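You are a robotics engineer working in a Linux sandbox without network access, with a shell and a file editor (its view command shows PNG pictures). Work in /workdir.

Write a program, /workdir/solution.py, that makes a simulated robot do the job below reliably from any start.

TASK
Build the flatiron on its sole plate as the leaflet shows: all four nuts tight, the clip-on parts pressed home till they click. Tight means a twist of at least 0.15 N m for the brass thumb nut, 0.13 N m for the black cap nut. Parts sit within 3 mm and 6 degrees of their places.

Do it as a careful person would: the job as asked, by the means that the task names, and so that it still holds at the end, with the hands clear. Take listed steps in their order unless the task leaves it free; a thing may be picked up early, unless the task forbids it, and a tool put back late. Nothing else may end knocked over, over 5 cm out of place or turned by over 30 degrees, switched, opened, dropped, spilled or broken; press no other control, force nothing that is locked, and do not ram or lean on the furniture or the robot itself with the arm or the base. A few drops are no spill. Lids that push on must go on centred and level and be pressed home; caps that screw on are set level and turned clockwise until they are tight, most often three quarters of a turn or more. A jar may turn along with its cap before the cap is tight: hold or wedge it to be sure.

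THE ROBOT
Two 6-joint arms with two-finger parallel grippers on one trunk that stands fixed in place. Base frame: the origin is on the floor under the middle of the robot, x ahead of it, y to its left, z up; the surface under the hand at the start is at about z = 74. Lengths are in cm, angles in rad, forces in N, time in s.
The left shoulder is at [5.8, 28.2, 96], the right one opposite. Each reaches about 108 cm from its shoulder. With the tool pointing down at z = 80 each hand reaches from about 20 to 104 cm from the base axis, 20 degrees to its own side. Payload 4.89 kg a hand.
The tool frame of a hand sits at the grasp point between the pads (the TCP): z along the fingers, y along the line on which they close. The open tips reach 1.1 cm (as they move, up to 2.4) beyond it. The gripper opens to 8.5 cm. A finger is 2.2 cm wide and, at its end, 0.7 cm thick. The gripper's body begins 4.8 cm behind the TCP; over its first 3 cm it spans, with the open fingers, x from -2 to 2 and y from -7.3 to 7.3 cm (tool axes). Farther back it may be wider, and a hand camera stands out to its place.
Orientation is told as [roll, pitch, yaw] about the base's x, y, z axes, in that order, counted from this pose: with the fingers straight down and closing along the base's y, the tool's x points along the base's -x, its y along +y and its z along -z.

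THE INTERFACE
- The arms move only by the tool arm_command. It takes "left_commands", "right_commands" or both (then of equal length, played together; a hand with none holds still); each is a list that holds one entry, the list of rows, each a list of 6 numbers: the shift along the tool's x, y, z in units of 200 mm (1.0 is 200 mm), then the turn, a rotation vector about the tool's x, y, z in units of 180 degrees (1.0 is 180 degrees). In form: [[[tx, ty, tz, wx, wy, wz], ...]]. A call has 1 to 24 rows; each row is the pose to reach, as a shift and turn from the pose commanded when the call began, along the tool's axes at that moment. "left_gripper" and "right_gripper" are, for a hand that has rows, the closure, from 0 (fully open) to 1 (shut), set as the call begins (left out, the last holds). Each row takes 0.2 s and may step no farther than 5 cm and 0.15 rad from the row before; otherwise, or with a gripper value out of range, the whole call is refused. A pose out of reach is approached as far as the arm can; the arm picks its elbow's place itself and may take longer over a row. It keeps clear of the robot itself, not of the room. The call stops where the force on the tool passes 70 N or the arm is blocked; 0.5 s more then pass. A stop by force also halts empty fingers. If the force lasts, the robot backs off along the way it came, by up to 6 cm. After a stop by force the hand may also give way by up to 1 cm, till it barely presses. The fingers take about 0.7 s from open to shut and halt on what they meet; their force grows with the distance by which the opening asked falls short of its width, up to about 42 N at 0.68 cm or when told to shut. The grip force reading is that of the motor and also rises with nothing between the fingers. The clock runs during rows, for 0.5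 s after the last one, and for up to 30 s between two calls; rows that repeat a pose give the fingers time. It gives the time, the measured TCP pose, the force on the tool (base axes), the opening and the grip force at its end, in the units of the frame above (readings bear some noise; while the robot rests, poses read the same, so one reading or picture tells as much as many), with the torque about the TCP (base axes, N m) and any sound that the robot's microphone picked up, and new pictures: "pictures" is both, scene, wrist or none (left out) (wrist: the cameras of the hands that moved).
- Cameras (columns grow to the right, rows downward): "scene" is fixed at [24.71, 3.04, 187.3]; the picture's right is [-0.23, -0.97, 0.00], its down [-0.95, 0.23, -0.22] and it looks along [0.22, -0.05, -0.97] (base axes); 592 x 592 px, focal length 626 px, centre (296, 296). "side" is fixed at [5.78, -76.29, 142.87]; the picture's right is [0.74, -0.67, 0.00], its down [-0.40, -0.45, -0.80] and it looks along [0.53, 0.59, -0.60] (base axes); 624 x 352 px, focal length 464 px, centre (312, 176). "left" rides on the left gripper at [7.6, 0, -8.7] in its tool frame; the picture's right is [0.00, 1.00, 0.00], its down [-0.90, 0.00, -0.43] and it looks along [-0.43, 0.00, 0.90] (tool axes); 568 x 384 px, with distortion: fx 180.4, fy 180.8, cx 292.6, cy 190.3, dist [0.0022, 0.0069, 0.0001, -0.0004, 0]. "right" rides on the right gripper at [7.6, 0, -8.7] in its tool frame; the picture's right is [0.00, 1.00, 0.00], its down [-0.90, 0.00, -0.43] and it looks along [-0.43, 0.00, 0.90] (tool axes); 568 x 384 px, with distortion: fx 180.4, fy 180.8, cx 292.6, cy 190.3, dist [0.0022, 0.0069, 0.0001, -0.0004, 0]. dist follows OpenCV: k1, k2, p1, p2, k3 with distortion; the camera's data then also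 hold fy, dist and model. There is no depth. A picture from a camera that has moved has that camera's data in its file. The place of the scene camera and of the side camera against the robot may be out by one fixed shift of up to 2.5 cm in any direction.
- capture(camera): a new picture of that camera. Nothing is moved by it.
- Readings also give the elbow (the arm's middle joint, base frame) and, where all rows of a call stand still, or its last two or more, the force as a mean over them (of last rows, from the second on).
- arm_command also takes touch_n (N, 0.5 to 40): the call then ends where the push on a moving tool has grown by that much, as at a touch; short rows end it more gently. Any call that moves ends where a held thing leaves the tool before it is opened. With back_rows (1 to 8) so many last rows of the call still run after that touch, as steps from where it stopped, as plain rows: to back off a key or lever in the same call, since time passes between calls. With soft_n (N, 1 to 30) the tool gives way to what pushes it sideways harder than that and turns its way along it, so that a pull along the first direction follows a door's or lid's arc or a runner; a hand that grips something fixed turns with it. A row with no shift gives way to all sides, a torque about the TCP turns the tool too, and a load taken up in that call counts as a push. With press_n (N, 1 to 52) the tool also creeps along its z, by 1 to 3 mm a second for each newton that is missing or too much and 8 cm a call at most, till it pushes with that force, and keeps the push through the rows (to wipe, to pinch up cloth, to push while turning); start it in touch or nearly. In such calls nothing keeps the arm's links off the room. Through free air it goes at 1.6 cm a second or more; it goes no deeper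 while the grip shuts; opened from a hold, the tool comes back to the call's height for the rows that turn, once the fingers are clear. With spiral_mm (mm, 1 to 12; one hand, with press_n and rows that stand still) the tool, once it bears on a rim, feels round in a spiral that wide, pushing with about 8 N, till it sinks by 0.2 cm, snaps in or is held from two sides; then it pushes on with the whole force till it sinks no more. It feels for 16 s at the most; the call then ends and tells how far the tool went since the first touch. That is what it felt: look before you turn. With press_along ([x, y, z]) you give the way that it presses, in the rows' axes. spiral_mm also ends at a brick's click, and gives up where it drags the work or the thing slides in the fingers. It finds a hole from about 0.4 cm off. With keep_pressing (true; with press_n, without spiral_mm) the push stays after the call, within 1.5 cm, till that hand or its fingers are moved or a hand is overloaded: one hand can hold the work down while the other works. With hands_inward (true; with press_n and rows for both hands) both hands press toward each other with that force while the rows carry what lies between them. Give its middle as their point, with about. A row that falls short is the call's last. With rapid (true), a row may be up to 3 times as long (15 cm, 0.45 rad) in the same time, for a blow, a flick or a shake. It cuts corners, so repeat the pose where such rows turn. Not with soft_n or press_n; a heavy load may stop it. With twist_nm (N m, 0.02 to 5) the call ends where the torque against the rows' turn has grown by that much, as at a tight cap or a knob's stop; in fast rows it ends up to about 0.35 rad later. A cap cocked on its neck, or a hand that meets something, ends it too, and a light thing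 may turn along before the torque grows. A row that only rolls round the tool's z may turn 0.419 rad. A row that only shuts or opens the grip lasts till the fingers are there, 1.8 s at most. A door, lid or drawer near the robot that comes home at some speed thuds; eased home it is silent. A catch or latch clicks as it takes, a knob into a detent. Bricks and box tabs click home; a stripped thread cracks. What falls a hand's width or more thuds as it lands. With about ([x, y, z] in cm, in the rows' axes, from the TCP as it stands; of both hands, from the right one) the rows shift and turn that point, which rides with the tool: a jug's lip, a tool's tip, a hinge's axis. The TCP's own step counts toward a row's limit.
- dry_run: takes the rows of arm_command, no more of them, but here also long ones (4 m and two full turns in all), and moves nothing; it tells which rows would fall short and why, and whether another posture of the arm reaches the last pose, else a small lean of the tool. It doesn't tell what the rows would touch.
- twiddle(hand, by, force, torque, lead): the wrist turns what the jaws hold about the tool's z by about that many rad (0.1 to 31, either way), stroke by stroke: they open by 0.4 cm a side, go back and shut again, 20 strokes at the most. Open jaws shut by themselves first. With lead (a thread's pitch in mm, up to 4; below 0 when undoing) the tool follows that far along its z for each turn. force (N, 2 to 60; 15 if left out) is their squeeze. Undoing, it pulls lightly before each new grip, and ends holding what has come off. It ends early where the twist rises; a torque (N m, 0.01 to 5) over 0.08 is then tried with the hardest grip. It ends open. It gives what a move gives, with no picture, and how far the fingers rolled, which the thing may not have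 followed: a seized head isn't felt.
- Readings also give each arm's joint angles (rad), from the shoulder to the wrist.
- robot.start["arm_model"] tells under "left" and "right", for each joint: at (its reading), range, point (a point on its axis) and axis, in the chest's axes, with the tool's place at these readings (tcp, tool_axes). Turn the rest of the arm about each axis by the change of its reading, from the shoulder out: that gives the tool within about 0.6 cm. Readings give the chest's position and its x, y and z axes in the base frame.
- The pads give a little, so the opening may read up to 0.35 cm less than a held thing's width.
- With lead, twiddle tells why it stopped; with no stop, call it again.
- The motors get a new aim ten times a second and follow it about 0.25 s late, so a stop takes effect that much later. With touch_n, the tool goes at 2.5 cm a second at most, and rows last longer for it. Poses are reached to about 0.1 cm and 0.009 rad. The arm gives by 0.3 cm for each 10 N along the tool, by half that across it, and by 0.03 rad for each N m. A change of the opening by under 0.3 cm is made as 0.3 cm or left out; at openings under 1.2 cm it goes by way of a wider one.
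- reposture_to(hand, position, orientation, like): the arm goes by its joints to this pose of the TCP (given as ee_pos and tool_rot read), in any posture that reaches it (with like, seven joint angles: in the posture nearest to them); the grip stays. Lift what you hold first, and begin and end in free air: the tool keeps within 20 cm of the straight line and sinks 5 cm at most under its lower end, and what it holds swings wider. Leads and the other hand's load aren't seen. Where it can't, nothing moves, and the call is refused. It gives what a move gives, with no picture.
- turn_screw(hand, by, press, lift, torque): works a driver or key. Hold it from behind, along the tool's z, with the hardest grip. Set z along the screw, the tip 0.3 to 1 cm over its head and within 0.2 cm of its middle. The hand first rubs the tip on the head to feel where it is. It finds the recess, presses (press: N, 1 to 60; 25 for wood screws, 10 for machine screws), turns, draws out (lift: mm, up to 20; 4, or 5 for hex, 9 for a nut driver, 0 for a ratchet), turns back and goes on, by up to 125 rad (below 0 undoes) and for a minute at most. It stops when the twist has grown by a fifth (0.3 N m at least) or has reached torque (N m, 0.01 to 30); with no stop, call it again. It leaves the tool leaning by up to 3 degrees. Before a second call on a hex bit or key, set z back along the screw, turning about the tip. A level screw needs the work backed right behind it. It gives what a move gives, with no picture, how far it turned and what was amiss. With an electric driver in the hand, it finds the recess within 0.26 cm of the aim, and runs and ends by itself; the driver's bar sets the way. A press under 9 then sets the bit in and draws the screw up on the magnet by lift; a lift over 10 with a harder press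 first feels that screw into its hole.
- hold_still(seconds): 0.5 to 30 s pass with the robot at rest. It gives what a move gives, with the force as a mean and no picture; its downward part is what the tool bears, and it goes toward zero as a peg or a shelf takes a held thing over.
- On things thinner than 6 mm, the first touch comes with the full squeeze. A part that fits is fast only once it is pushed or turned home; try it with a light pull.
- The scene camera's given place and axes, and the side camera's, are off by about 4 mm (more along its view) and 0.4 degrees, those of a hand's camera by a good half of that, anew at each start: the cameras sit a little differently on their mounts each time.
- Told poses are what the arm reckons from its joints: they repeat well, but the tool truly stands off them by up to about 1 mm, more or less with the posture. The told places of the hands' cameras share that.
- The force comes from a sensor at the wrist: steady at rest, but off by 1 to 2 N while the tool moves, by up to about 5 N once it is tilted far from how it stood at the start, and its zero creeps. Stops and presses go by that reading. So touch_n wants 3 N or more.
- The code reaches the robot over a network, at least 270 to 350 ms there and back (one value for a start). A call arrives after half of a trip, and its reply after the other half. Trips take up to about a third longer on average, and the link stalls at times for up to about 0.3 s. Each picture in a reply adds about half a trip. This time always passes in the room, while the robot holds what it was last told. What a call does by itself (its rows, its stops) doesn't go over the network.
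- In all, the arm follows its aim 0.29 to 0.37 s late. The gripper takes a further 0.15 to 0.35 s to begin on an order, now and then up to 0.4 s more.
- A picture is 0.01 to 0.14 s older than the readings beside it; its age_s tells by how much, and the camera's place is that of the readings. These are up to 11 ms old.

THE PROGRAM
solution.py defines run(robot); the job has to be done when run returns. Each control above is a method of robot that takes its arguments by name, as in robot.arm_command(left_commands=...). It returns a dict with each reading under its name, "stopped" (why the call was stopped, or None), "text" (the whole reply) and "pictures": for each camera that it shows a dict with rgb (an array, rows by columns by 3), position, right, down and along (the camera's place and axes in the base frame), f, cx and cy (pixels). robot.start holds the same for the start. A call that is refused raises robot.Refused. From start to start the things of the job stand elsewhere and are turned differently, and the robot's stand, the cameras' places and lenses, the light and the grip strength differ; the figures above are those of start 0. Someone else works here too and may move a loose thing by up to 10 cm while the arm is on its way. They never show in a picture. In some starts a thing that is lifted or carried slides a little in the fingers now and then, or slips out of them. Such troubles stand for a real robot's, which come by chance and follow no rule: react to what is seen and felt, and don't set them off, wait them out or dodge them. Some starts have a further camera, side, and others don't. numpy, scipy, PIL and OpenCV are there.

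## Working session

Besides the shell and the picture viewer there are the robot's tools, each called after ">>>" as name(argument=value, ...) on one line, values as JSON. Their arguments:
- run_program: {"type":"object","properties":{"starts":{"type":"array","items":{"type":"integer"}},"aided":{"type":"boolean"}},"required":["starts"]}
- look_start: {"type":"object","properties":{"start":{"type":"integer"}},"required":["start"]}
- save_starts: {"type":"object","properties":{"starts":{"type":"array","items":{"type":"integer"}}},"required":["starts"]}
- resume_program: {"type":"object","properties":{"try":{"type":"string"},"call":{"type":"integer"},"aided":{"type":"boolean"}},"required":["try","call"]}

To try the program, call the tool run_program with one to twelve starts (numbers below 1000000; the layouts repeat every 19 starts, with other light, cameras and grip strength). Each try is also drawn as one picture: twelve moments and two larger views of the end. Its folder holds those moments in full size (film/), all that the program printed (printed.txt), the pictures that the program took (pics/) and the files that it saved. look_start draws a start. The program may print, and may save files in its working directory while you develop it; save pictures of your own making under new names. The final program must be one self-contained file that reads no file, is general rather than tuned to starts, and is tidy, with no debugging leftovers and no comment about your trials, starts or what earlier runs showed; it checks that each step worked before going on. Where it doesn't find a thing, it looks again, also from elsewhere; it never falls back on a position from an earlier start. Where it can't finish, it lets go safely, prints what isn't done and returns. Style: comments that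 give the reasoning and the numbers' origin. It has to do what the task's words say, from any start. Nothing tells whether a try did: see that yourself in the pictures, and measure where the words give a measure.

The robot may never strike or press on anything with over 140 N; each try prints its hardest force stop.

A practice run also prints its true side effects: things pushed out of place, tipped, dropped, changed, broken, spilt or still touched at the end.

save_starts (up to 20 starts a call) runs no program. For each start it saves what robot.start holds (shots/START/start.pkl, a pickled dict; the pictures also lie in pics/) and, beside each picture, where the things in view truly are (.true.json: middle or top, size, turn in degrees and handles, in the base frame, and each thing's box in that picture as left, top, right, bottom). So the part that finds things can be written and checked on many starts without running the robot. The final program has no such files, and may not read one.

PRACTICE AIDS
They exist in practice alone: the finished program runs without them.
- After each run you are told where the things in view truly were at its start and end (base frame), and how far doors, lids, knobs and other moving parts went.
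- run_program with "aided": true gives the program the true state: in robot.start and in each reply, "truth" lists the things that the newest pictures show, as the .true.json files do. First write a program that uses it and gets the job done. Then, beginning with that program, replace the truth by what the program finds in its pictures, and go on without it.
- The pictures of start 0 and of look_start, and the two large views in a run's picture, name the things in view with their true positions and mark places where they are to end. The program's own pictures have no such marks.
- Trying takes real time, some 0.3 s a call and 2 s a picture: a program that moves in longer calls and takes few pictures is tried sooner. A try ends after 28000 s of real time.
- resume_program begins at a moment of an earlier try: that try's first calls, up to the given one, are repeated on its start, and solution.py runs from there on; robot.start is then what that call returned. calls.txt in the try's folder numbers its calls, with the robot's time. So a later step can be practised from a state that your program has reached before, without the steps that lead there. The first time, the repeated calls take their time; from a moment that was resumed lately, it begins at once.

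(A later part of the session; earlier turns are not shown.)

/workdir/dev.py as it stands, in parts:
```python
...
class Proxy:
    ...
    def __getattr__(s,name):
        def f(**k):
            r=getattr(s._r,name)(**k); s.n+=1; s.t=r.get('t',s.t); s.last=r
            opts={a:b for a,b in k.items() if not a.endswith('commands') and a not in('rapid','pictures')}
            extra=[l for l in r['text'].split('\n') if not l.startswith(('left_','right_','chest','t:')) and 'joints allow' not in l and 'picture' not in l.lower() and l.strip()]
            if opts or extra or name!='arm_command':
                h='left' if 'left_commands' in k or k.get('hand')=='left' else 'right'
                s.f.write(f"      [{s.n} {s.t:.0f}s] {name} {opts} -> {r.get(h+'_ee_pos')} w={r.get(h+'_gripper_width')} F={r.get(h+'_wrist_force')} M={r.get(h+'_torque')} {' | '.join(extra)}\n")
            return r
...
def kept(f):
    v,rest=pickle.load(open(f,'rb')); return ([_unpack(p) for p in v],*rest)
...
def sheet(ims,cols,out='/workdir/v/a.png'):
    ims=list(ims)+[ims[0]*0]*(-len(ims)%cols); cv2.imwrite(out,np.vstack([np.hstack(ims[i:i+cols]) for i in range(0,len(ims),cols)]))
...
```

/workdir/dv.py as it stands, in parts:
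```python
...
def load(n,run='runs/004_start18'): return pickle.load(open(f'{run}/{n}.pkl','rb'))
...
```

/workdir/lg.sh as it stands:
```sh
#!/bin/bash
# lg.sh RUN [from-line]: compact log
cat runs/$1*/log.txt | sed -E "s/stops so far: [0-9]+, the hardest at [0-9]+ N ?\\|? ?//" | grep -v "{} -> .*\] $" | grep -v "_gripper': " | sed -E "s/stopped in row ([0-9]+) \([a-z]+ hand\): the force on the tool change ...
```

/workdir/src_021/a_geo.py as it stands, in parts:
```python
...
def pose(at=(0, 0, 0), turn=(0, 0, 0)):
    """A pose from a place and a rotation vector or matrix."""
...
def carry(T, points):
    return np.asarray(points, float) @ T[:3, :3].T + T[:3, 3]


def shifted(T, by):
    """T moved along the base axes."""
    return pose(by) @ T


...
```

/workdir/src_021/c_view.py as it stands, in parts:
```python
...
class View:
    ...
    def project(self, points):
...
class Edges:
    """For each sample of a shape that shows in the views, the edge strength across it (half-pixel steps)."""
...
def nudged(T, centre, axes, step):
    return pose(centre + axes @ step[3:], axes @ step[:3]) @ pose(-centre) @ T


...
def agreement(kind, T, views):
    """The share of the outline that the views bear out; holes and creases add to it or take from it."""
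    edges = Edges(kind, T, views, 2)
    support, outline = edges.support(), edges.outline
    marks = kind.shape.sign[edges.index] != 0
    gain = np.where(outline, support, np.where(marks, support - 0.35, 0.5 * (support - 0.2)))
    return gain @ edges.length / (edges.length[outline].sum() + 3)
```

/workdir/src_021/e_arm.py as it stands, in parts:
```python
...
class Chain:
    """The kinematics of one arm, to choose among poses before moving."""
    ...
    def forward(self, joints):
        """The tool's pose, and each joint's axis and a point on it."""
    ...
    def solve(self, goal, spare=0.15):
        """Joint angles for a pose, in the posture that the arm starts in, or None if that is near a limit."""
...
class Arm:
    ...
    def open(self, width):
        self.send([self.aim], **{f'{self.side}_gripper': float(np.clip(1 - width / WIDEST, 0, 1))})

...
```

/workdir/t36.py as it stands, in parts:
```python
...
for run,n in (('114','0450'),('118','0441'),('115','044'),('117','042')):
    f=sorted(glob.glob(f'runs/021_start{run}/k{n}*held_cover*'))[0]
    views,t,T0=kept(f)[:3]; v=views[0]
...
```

View /workdir/v/a.png

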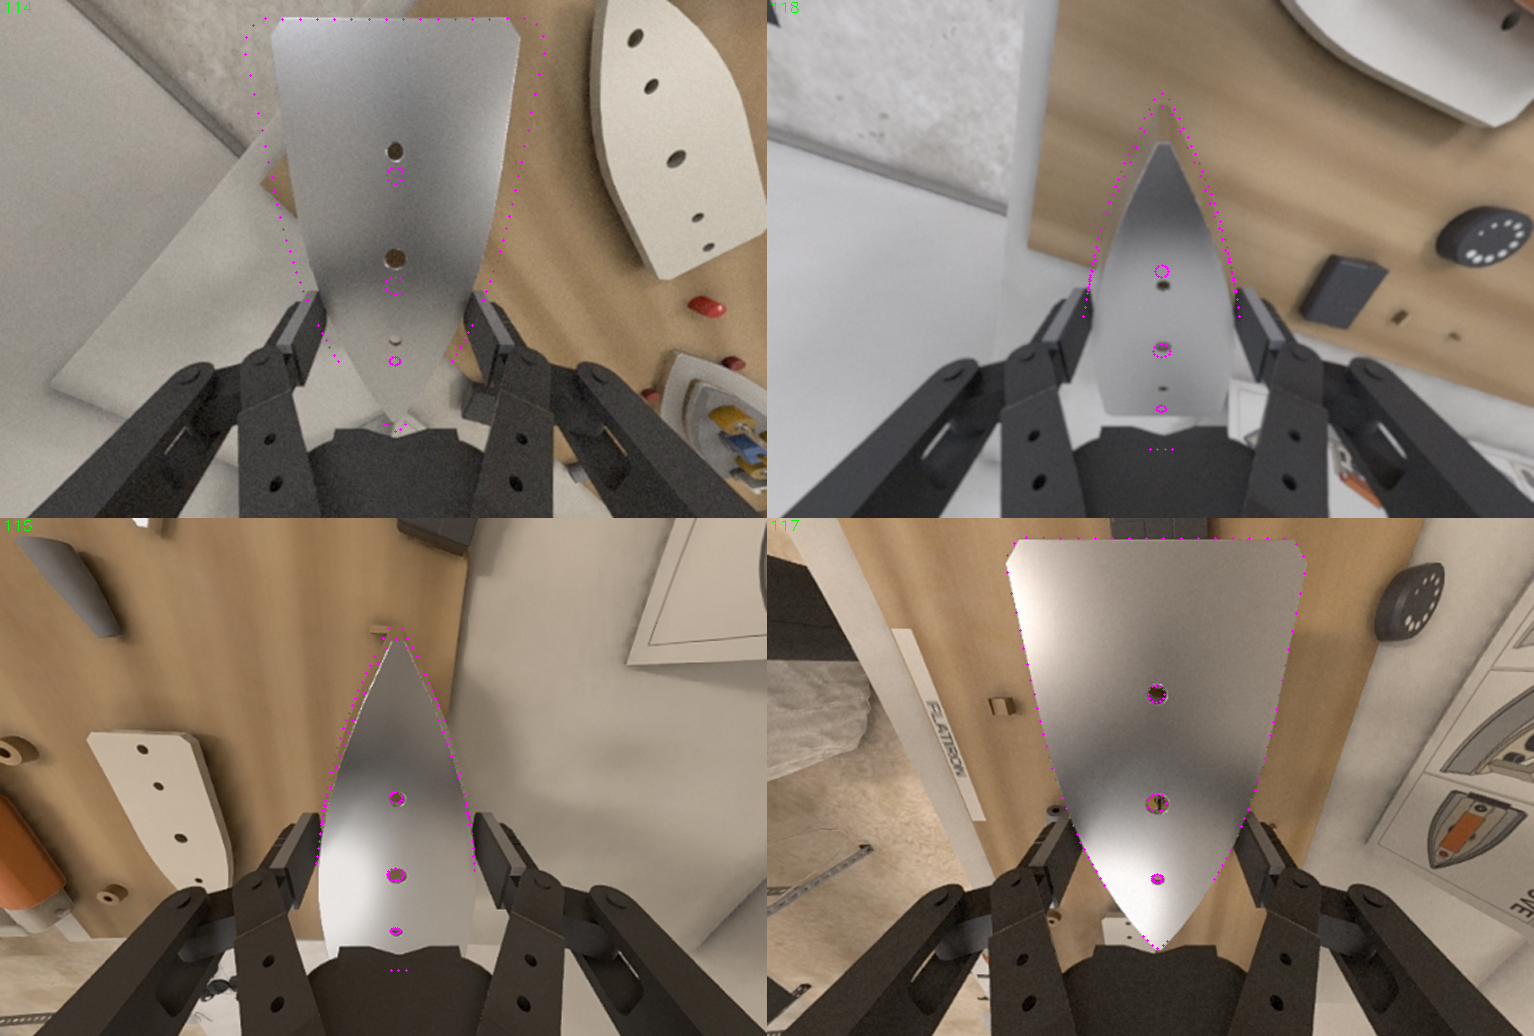

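```bash
cd /workdir; for r in 114 115 117 118 119 120 131 132; do echo == $r; sed -n '/hover cover/,/lowered\|TROUBLE/p' runs/021_start$r/log.txt | grep "_gripper\|held" | head -3| sed -E 's/arm_command //; s/F=.*//' | cut -c1-150; done; head -c 600 runs/021_start114/calls.txt; grep -n "^44[6-9]\|^45[0-2]" runs/021_start114/calls.txt | cut -c1-200; cat > t37.py <<'E'
from dev import *
for f in sorted(glob.glob('runs/021_start*/k*held_cover*')):
    views,t,T0=kept(f)[:3]; v=views[0]; axes=v.tool[:3,:3]; w=2*v.screens[0][0].pieces[0][:,1].min()
    pads=carry(v.tool,(0,0,tip(w)-.5)); best=[]
    for pitch,drop,back in itertools.product((0,.1,-.1,.2,-.2,.3,-.3),(0,.35,.7),(0,.5,1,1.5)):
        s=shifted(nudged(T0,pads,axes,np.array([0,pitch,0,0,0,0])),-drop*EZ)@pose(-back*EX)
        T=fit(COVER,s,[v],(.02,.15,.02,.3,.03,.3),(4,3,2),axes); best.append((agreement(COVER,T,[v]),T))
    sc,T=max(best,key=lambda b:b[0]); print(f[14:23],round(w,1),round(sc,2),'pads at',carry(inv(T),pads).round(2),'nose up',round(T[2,0],3))
E
python t37.py
```

```text
== 114
      [448 1242s] {'right_gripper': 0.20588235294117652} -> [69.84, -36.99, 78.48] w=7.76 
[450 1246s] held cover -0.061 0.056 shift [ 0.083 -0.001  0.082] turn [ 0.001 -0.002  0.002]
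      [526 1395s] {'right_gripper': 0.20588235294117652} -> [45.05, -12.94, 78.63] w=7.72 
== 115
      [438 1187s] {'right_gripper': 0.20588235294117652} -> [69.77, -26.66, 78.49] w=7.79 
[440 1191s] held cover 0.263 0.514 shift [-0.032  0.031  0.168] turn [ 0.007 -0.166  0.003]
[447 1210s] held cover 0.491 0.666 shift [-0.015 -0.004  0.009] turn [-0.023  0.025 -0.007]
== 117
      [414 1161s] {'right_gripper': 0.20588235294117652} -> [85.58, -43.69, 78.48] w=7.76 
[416 1164s] held cover 0.474 0.552 shift [-0.024 -0.012 -0.009] turn [-0.009  0.     0.   ]
[422 1176s] held cover 0.537 0.578 shift [ 0.005 -0.003  0.007] turn [-0.002 -0.003  0.   ]
== 118
      [439 1265s] {'right_gripper': 0.20588235294117652} -> [79.96, -47.13, 78.68] w=7.73 
[441 1270s] held cover -0.110 0.108 shift [-0.112  0.008  0.125] turn [ 0.003  0.195 -0.009]
== 119
      [490 1323s] {'right_gripper': 0.20588235294117652} -> [77.36, -36.69, 78.47] w=7.85 
[492 1326s] held cover 0.326 0.611 shift [-0.035  0.023  0.002] turn [ 0.009 -0.002 -0.005]
[498 1338s] held cover -0.002 0.626 shift [ 0.142 -0.009  0.203] turn [-0.013 -0.006  0.002]
== 120
      [403 1140s] {'right_gripper': 0.20588235294117652} -> [78.17, -36.08, 78.39] w=7.85 
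[405 1144s] held cover 0.281 0.519 shift [-0.004 -0.003  0.173] turn [-0.    -0.129  0.004]
[411 1157s] held cover 0.541 0.524 shift [0.136 0.005 0.174] turn [-0.008 -0.034 -0.005]
== 131
      [418 1186s] {'right_gripper': 0.20588235294117652} -> [85.7, -39.2, 78.22] w=7.8 
[420 1190s] held cover 0.274 0.490 shift [-0.043  0.014  0.003] turn [ 0.004  0.004 -0.003]
[426 1202s] held cover 0.554 0.626 shift [-0.003 -0.001  0.016] turn [-0.006 -0.002 -0.001]
== 132
      [486 1301s] {'right_gripper': 0.20588235294117652} -> [76.88, -41.69, 78.46] w=7.79 
[488 1305s] held cover 0.410 0.521 shift [-0.057 -0.004  0.008] turn [-0.014  0.004 -0.002]
[495 1320s] held cover 0.441 0.595 shift [0.034 0.016 0.011] turn [ 0.009 -0.006  0.001]
1 1.1 s arm_command
2 2.3 s arm_command
3 4.5 s arm_command
4 5.7 s arm_command
5 6.9 s arm_command
6 9.1 s arm_command
7 10.7 s arm_command
8 11.9 s arm_command
9 14.3 s arm_command
10 15.6 s arm_command
11 17.9 s arm_command
12 19.1 s arm_command
13 21.5 s arm_command
14 22.7 s arm_command
15 26.3 s arm_command
16 28.1 s arm_command
17 29.3 s arm_command
18 31.1 s arm_command
19 32.3 s arm_command
20 34.3 s arm_command
21 35.5 s arm_command
22 38.3 s arm_command
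23 40.4 s arm_command
24 42.6 s arm_command
25 45.2 s arm_command
26 46.4 s arm_command
27 48.2 s arm_command
28 49.4 s arm_command446:446 1237.1 s arm_command
447:447 1240.1 s arm_command
448:448 1241.9 s arm_command
449:449 1245.0 s arm_command
450:450 1246.2 s arm_command
451:451 1247.7 s arm_command
452:452 1250.5 s arm_command
114/k0450 7.2 0.6 pads at [2.85 0.02 3.46] nose up 0.098
114/k0461 7.2 0.53 pads at [2.86 0.01 3.45] nose up 0.11
114/k0472 7.2 0.51 pads at [2.86 0.02 3.45] nose up 0.116
114/k0528 7.2 0.59 pads at [ 2.79 -0.01  3.45] nose up 0.14
114/k0535 7.2 0.56 pads at [ 2.33 -0.    4.02] nose up -0.137
114/k0541 7.2 0.55 pads at [ 2.77 -0.    3.45] nose up -0.01
114/k0544 7.2 0.53 pads at [ 2.87 -0.    3.45] nose up -0.012
114/k0547 7.1 0.54 pads at [ 3.05 -0.    3.42] nose up -0.013
114/k0598 7.3 0.56 pads at [ 2.1  -0.01  3.85] nose up -0.077
114/k0604 7.3 0.49 pads at [2.09 0.   3.9 ] nose up -0.294
114/k0611 7.3 0.53 pads at [2.14 0.   3.93] nose up -0.273
114/k0613 7.3 0.61 pads at [2.17 0.12 3.26] nose up 0.008
115/k0440 7.8 0.53 pads at [2.01 0.03 2.96] nose up -0.143
115/k0447 7.8 0.67 pads at [2.01 0.03 2.98] nose up 0.025
117/k0416 7.8 0.55 pads at [2.09 0.01 2.8 ] nose up 0.002
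117/k0422 7.8 0.58 pads at [2.1  0.01 2.8 ] nose up 0.002
118/k0441 7.2 0.38 pads at [2.9  0.03 3.53] nose up 0.16
118/k0452 7.2 0.34 pads at [2.85 0.04 3.44] nose up 0.167
118/k0463 7.2 0.42 pads at [2.88 0.03 3.48] nose up 0.169
119/k0492 7.8 0.61 pads at [ 1.87 -0.02  2.77] nose up -0.0
119/k0498 7.7 0.63 pads at [ 2.01 -0.01  2.94] nose up 0.002
120/k0405 7.8 0.53 pads at [ 1.9  -0.    2.94] nose up -0.133
120/k0411 7.8 0.58 pads at [ 2.01 -0.    2.91] nose up 0.112
120/k0418 7.8 0.6 pads at [1.69 0.   2.74] nose up 0.02
131/k0420 7.8 0.49 pads at [ 1.99 -0.01  2.78] nose up -0.067
131/k0426 7.8 0.63 pads at [ 1.99 -0.01  2.79] nose up 0.003
132/k0488 7.8 0.52 pads at [1.98 0.   2.78] nose up -0.002
132/k0495 7.8 0.6 pads at [ 2.02 -0.01  2.79] nose up 0.007
```

```bash
cd /workdir; cat > t38.py <<'E'
from dev import *
S=pickle.load(open('shots/0/start.pkl','rb')); ch={h:Chain(S['arm_model'][h],S['chest position']) for h in('left','right')}
T,ax,pts=ch['left'].forward(ch['left'].home); print(pts.round(1)); print(ax.round(2)); print(T[:3,3]); print(ch['left'].lowest,ch['left'].highest)
q=ch['right'].solve(pose((40,-66,106))@DOWN); print('parked right',ch['right'].forward(q)[2].round(1))
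rows=[]
for f in glob.glob('runs/021_*/k*.pkl'):
    if 'survey' in f or 'overview' in f: continue
    for p in pickle.load(open(f,'rb'))[0]:
        w=carry(p['tool'],(0,0,-26.5)); rows.append((*w,*p['tool'][:3,3],f[14:40]))
rows.sort()
for r in rows[:14]: print(np.round(r[:6],1),r[6])
E
python t38.py; ./lg.sh 021_start131 | sed -n '/plan.*\|inspect heel/,$p' | sed -n '/inspect heel/,$p' | cut -c1-190 | head -40; grep -h "joint . at its end" runs/021_*/log.txt | cut -c1-260
```

```text
[[  6.   42.   96. ]
 [  5.8  28.2  96. ]
 [  4.5  41.3 138.5]
 [ 42.7  40.7 129.6]
 [ 42.5  28.  129.6]
 [ 52.5  27.8 119.6]]
[[ 0.    0.   -1.  ]
 [ 0.02  1.    0.  ]
 [ 0.02  1.    0.  ]
 [-0.02 -1.    0.  ]
 [ 1.   -0.02  0.  ]
 [-0.   -0.    1.  ]]
[ 52.51  27.82 105.41]
[-2.967 -1.658  0.035 -1.152 -2.967 -3.054] [2.967 1.955 2.76  4.65  2.967 3.054]
parked right [[  6.  -42.   96. ]
 [ 17.2 -33.9  96. ]
 [  1.2 -34.2 137.5]
 [ 23.9 -65.4 130.2]
 [ 34.1 -57.9 130.2]
 [ 40.  -66.  120.2]]
[ 24.6   4.8 107.9  24.6   4.7  81.4] 125/k0218_inspect_brass_nu
[ 25.8  19.8 102.1  40.2  19.8  79.8] 122/k0176_hover_brass_nut.
[ 26.5  15.8 104.1  38.3  11.8  80.7] 115/k0274_hover_terminal_b
[ 27.7  19.8 103.2  42.   19.8  80.9] 122/k0180_held_brass_nut.p
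[ 28.1  15.3 105.   39.9  11.3  81.6] 115/k0278_held_terminal_bl
[ 28.2   8.7  91.9  38.9 -11.4  78.2] 132/k0602_hover_cap_nut.pk
[ 29.6   6.1  94.   40.3 -14.   80.4] 132/k0606_held_cap_nut.pkl
[ 30.2   5.7 104.4  41.3   5.8  80.3] 119/k0655_hover_dial.pkl
[ 31.7   5.8 105.2  42.8   5.8  81.1] 119/k0659_held_dial.pkl
[ 32.4   5.6 107.   35.2   8.4  80.8] 116/k0139_hover_pressure_p
[ 32.8   5.9 107.5  35.6   8.8  81.3] 116/k0143_held_pressure_pl
[ 32.9   0.5 107.9  32.9   0.4  81.4] 125/k0218_inspect_brass_nu
[ 33.2  -6.   99.7  41.1 -21.9  80.1] 119/k0322_hover_terminal_b
[ 33.4   2.  107.6  33.5   2.   81.1] 122/k0490_inspect_terminal
[671 2038s] inspect heel rest 0.707 was 0.699 moved 0.073 [77.939 -3.276 75.592] tilt 90.000
[671 2038s] plan left relocate 0.253 0.571 lean [0.0, 0.0]
[674 2059s] hover heel rest 0.760 [ 0.001 -0.014  0.   ]
  [675 2062s] {'touch_n': 5.0} -> [77.93, -3.2, 77.42] w=5.04 F=[-0.9, 0.1, 0.0] M=[-0.05, -0.13, 0.05] 
[678 2067s] held heel rest 0.640 0.741 shift [-0.046 -0.006  0.021] turn [-0.001  0.    -0.001]
  [681 2079s] {'touch_n': 5.0} -> [78.87, -0.59, 77.45] w=3.6 F=[-0.7, 0.1, 0.7] M=[-0.04, -0.07, 0.03] 
[690 2093s] inspect heel rest 0.755 was 0.707 moved 0.082 [78.925 -0.549 75.604] tilt 90.000
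[693 2107s] resync [-0.06   0.181  0.266] 0.006
[697 2113s] inspect heel rest 0.246 was 0.755 moved 0.120 [78.957 -0.513 75.714] tilt 90.000
[697 2113s] TROUBLE the heel rest is not where it was
[698 2117s] resync [-0.04 -0.12  0.49] 0.008
[715 2150s] resync [ 0.002 -0.061  0.15 ] 0.003
[719 2156s] resync [ 0.052  0.071 -0.158] 0.006
[728 2171s] survey 0.706 [66.036 -3.499] [('heel rest', 0.74), ('cord guard', 0.67)]
[731 2181s] resync [-0.244 -0.153 -0.082] 0.010
[735 2187s] inspect heel rest 0.780 was 0.740 moved 0.051 [78.503  7.699 75.612] tilt 90.000
[735 2187s] plan left relocate 0.170 0.409 lean [0.0, 0.0]
[738 2203s] hover heel rest 0.841 [ 0.018  0.031 -0.   ]
  [739 2206s] {'touch_n': 5.0} -> [78.62, 7.65, 77.16] w=6.79 F=[-0.4, -0.6, 0.2] M=[0.04, -0.07, 0.04] 
[742 2211s] held heel rest 0.739 0.878 shift [-0.058  0.002  0.07 ] turn [ 0.    -0.001  0.001]
  [744 2218s] {'touch_n': 5.0} -> [79.22, -0.6, 77.18] w=5.39 F=[-0.2, -0.3, 2.0] M=[0.09, -0.07, 0.04] 
[753 2233s] inspect heel rest 0.760 was 0.780 moved 0.078 [79.15  -0.54  75.619] tilt 90.000
[760 2252s] inspect heel rest 0.809 was 0.760 moved 0.065 [79.191 -0.497 75.592] tilt 90.000
[760 2252s] plan right relocate 0.514 1.311 lean [0.49, 1.08]
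[763 2261s] hover heel rest 0.537 [-0.016  0.    -0.   ]
  [764 2264s] {'touch_n': 5.0} -> [79.46, -0.79, 77.37] w=6.79 F=[-1.2, 0.6, 1.2] M=[-0.09, -0.2, -0.04] 
[767 2270s] held heel rest 0.328 0.585 shift [-0.05   0.001 -0.026] turn [-0.     0.013  0.002]
  [768 2273s] {} -> [72.63, 0.74, 91.54] w=5.39 F=[0.2, 0.3, 0.3] M=[0.03, 0.0, -0.01] right hand out of reach, approached as far as the arm can: row 10 (row 10: joint 3 at its end (1 is at 
[769 2275s] TROUBLE the right arm fell short
[770 2276s] resync [-0.22 -0.14 -0.17] 0.008
[775 2287s] resync [-0.09 -0.12 -0.23] 0.004
  [783 2309s] {'touch_n': 5.0} -> [58.44, -18.58, 77.43] w=5.39 F=[-0.4, 0.2, 5.2] M=[0.09, 0.22, 0.01] 
[813 2364s] survey 0.622 [65.982 -3.483] [('heel rest', 0.73), ('cord guard', 0.66)]
[819 2377s] inspect heel rest 0.728 was 0.729 moved 0.036 [ 58.875 -18.597  75.599] tilt 90.000
[819 2377s] plan right relocate 0.080 0.866 lean [0.76, 0.81]
[823 2386s] hover heel rest 0.397 [ 0.091  0.024 -0.   ]
  [824 2388s] {'touch_n': 5.0} -> [58.32, -18.63, 77.2] w=6.79 F=[-0.1, -0.3, 1.6] M=[0.02, 0.13, 0.01] 
[827 2394s] held heel rest 0.304 0.446 shift [-0.059 -0.001  0.016] turn [0.    0.015 0.   ]
  [830 2404s] {'touch_n': 5.0} -> [60.12, -19.61, 77.27] w=5.39 F=[-2.5, 0.8, 2.7] M=[-0.03, -0.25, -0.11] 
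[839 2420s] inspect heel rest 0.509 was 0.728 moved 0.052 [ 59.017 -18.461  76.677] tilt 0.000
      [439 1913s] arm_command {} -> [52.26, 6.51, 80.49] w=1.27 F=[-2.4, 1.2, -0.6] M=[-0.16, -0.3, 0.01] left hand out of reach, approached as far as the arm can: row 4 (row 4: joint 6 at its end (1 is at the shoulder); short by 0.2 cm and 0.157 rad)
      [440 1914s] arm_command {} -> [52.26, 6.51, 80.49] w=1.27 F=[-2.3, 1.0, -0.5] M=[-0.13, -0.3, 0.0] left hand out of reach, approached as far as the arm can: row 1 (row 1: joint 6 at its end (1 is at the shoulder); short by 0.1 cm and 0.122 rad)
      [462 2239s] arm_command {} -> [52.35, 6.68, 80.51] w=1.27 F=[-2.1, 0.5, -0.2] M=[-0.07, -0.27, 0.01] left hand out of reach, approached as far as the arm can: row 4 (row 4: joint 6 at its end (1 is at the shoulder); short by 0.2 cm and 0.157 rad)
      [463 2241s] arm_command {} -> [52.22, 6.58, 80.51] w=1.27 F=[-2.3, 0.2, -0.4] M=[-0.02, -0.28, -0.01] left hand out of reach, approached as far as the arm can: row 1 (row 1: joint 6 at its end (1 is at the shoulder); short by 0.1 cm and 0.122 rad)
      [768 2273s] arm_command {} -> [72.63, 0.74, 91.54] w=5.39 F=[0.2, 0.3, 0.3] M=[0.03, 0.0, -0.01] right hand out of reach, approached as far as the arm can: row 10 (row 10: joint 3 at its end (1 is at the shoulder); short by 1.2 cm and 0.105 rad)
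```

```bash
cd /workdir; grep -c "crack" runs/021_*/log.txt | tr '\n' ' '; grep -h -o "heard: [a-z ,]*" runs/021_*/log.txt | sort | uniq -c; ./lg.sh 021_start131 | grep -A8 "parent sole" | sed -n '/held thermostat/,+7p' | cut -c1-170; cat > t37.py <<'E'
from dev import *
ims=[]
for run,n in (('114','0535'),('114','0598'),('114','0604'),('120','0411'),('118','0441'),('115','0440')):
    f=sorted(glob.glob(f'runs/021_start{run}/k{n}*held_cover*'))[0]
    views,t,T0=kept(f)[:3]; v=views[0]; axes=v.tool[:3,:3]; w=2*v.screens[0][0].pieces[0][:,1].min()
    pads=carry(v.tool,(0,0,tip(w)-.5)); best=[]
    for pitch,drop,back in itertools.product((0,.1,-.1,.2,-.2,.3,-.3),(0,.35,.7),(0,.5,1,1.5)):
        s=shifted(nudged(T0,pads,axes,np.array([0,pitch,0,0,0,0])),-drop*EZ)@pose(-back*EX)
        T=fit(COVER,s,[v],(.02,.15,.02,.3,.03,.3),(4,3,2),axes); best.append((agreement(COVER,T,[v]),T))
    best.sort(key=lambda b:-b[0]); top=[]
    for sc,T in best:
        if all(gap(T,U)[1]>.05 for _,U in top): top.append((sc,T))
    print(run,n,[(round(sc,2),*carry(inv(T),pads).round(2)[::2].tolist(),round(T[2,0],2)) for sc,T in top[:3]])
    im=(255*(v.rgb[...,::-1]/255)**.7).astype(np.uint8)[:,150:440]; im=cv2.resize(im,None,fx=1.75,fy=1.75,interpolation=cv2.INTER_CUBIC)
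    for (sc,T),c in zip(top,((255,255,0),(255,0,255))):
        for q in v.project(Edges(t.kind,T,[v],2).points): cv2.circle(im,(int((q[0]-149.5)*1.75),int((q[1]+.5)*1.75)),1,c,-1)
    cv2.putText(im,run+' '+n,(2,12),0,.5,(0,255,0),1); ims.append(im)
sheet(ims,3)
E
python t37.py | sed 's/np.float64//g'
```

```text
runs/021_start114/log.txt:0 runs/021_start115/log.txt:0 runs/021_start116/log.txt:0 runs/021_start117/log.txt:0 runs/021_start118/log.txt:0 runs/021_start119/log.txt:0 runs/021_start120/log.txt:0 runs/021_start122/log.txt:0 runs/021_start123/log.txt:0 runs/021_start125/log.txt:0 runs/021_start131/log.txt:0 runs/021_start132/log.txt:0       3 heard: pop
      1 heard: pop 
     50 heard: snap
      3 heard: snap 
      1 heard: snap, snap
[396 1141s] held thermostat 0.757 0.783 shift [-0.011 -0.004 -0.002] turn [-0.002  0.019  0.001]
  [400 1149s] {'touch_n': 5.0} -> [67.47, -2.63, 80.33] w=2.59 F=[0.3, -0.1, 0.1] M=[-0.01, 0.07, -0.02] TOUCH row 11
[400 1149s] lowered [0.024 0.038 0.168]
  [401 1153s] {'press_n': 22, } -> [67.52, -2.63, 80.24] w=2.59 F=[-5.3, -2.7, 22.7] M=[-0.15, 0.29, -0.11] 
[402 1154s] pressed 22 [67.45 -2.69 80.24] False
  [403 1158s] {'press_n': 52, } -> [67.55, -2.65, 79.75] w=2.59 F=[-6.8, -3.8, 50.4] M=[-0.17, 0.39, 0.04] heard: snap
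[404 1160s] pressed 52 [67.54 -2.65 79.77] True
[407 1165s] resync [-0.3  -0.12 -0.44] 0.001
114 0535 [((0.56), 2.33, 4.02, (-0.14)), ((0.49), 2.74, 3.47, (0.27)), ((0.46), 2.8, 2.86, (-0.04))]
114 0598 [((0.56), 2.1, 3.85, (-0.08)), ((0.48), 2.6, 3.39, (-0.01)), ((0.47), 2.48, 3.57, (0.21))]
114 0604 [((0.49), 2.09, 3.9, (-0.29)), ((0.4), 2.55, 3.29, (-0.23)), ((0.38), 2.75, 3.75, (-0.17))]
120 0411 [((0.58), 2.01, 2.91, (0.11)), ((0.52), 1.73, 3.09, (-0.03)), ((0.47), 2.09, 2.73, (0.03))]
118 0441 [((0.38), 2.9, 3.53, (0.16)), ((0.36), 2.93, 2.9, (-0.24)), ((0.35), 2.94, 3.03, (-0.17))]
115 0440 [((0.53), 2.01, 2.96, (-0.14)), ((0.39), 2.28, 3.1, (-0.06)), ((0.38), 2.03, 2.88, (-0.0))]
```

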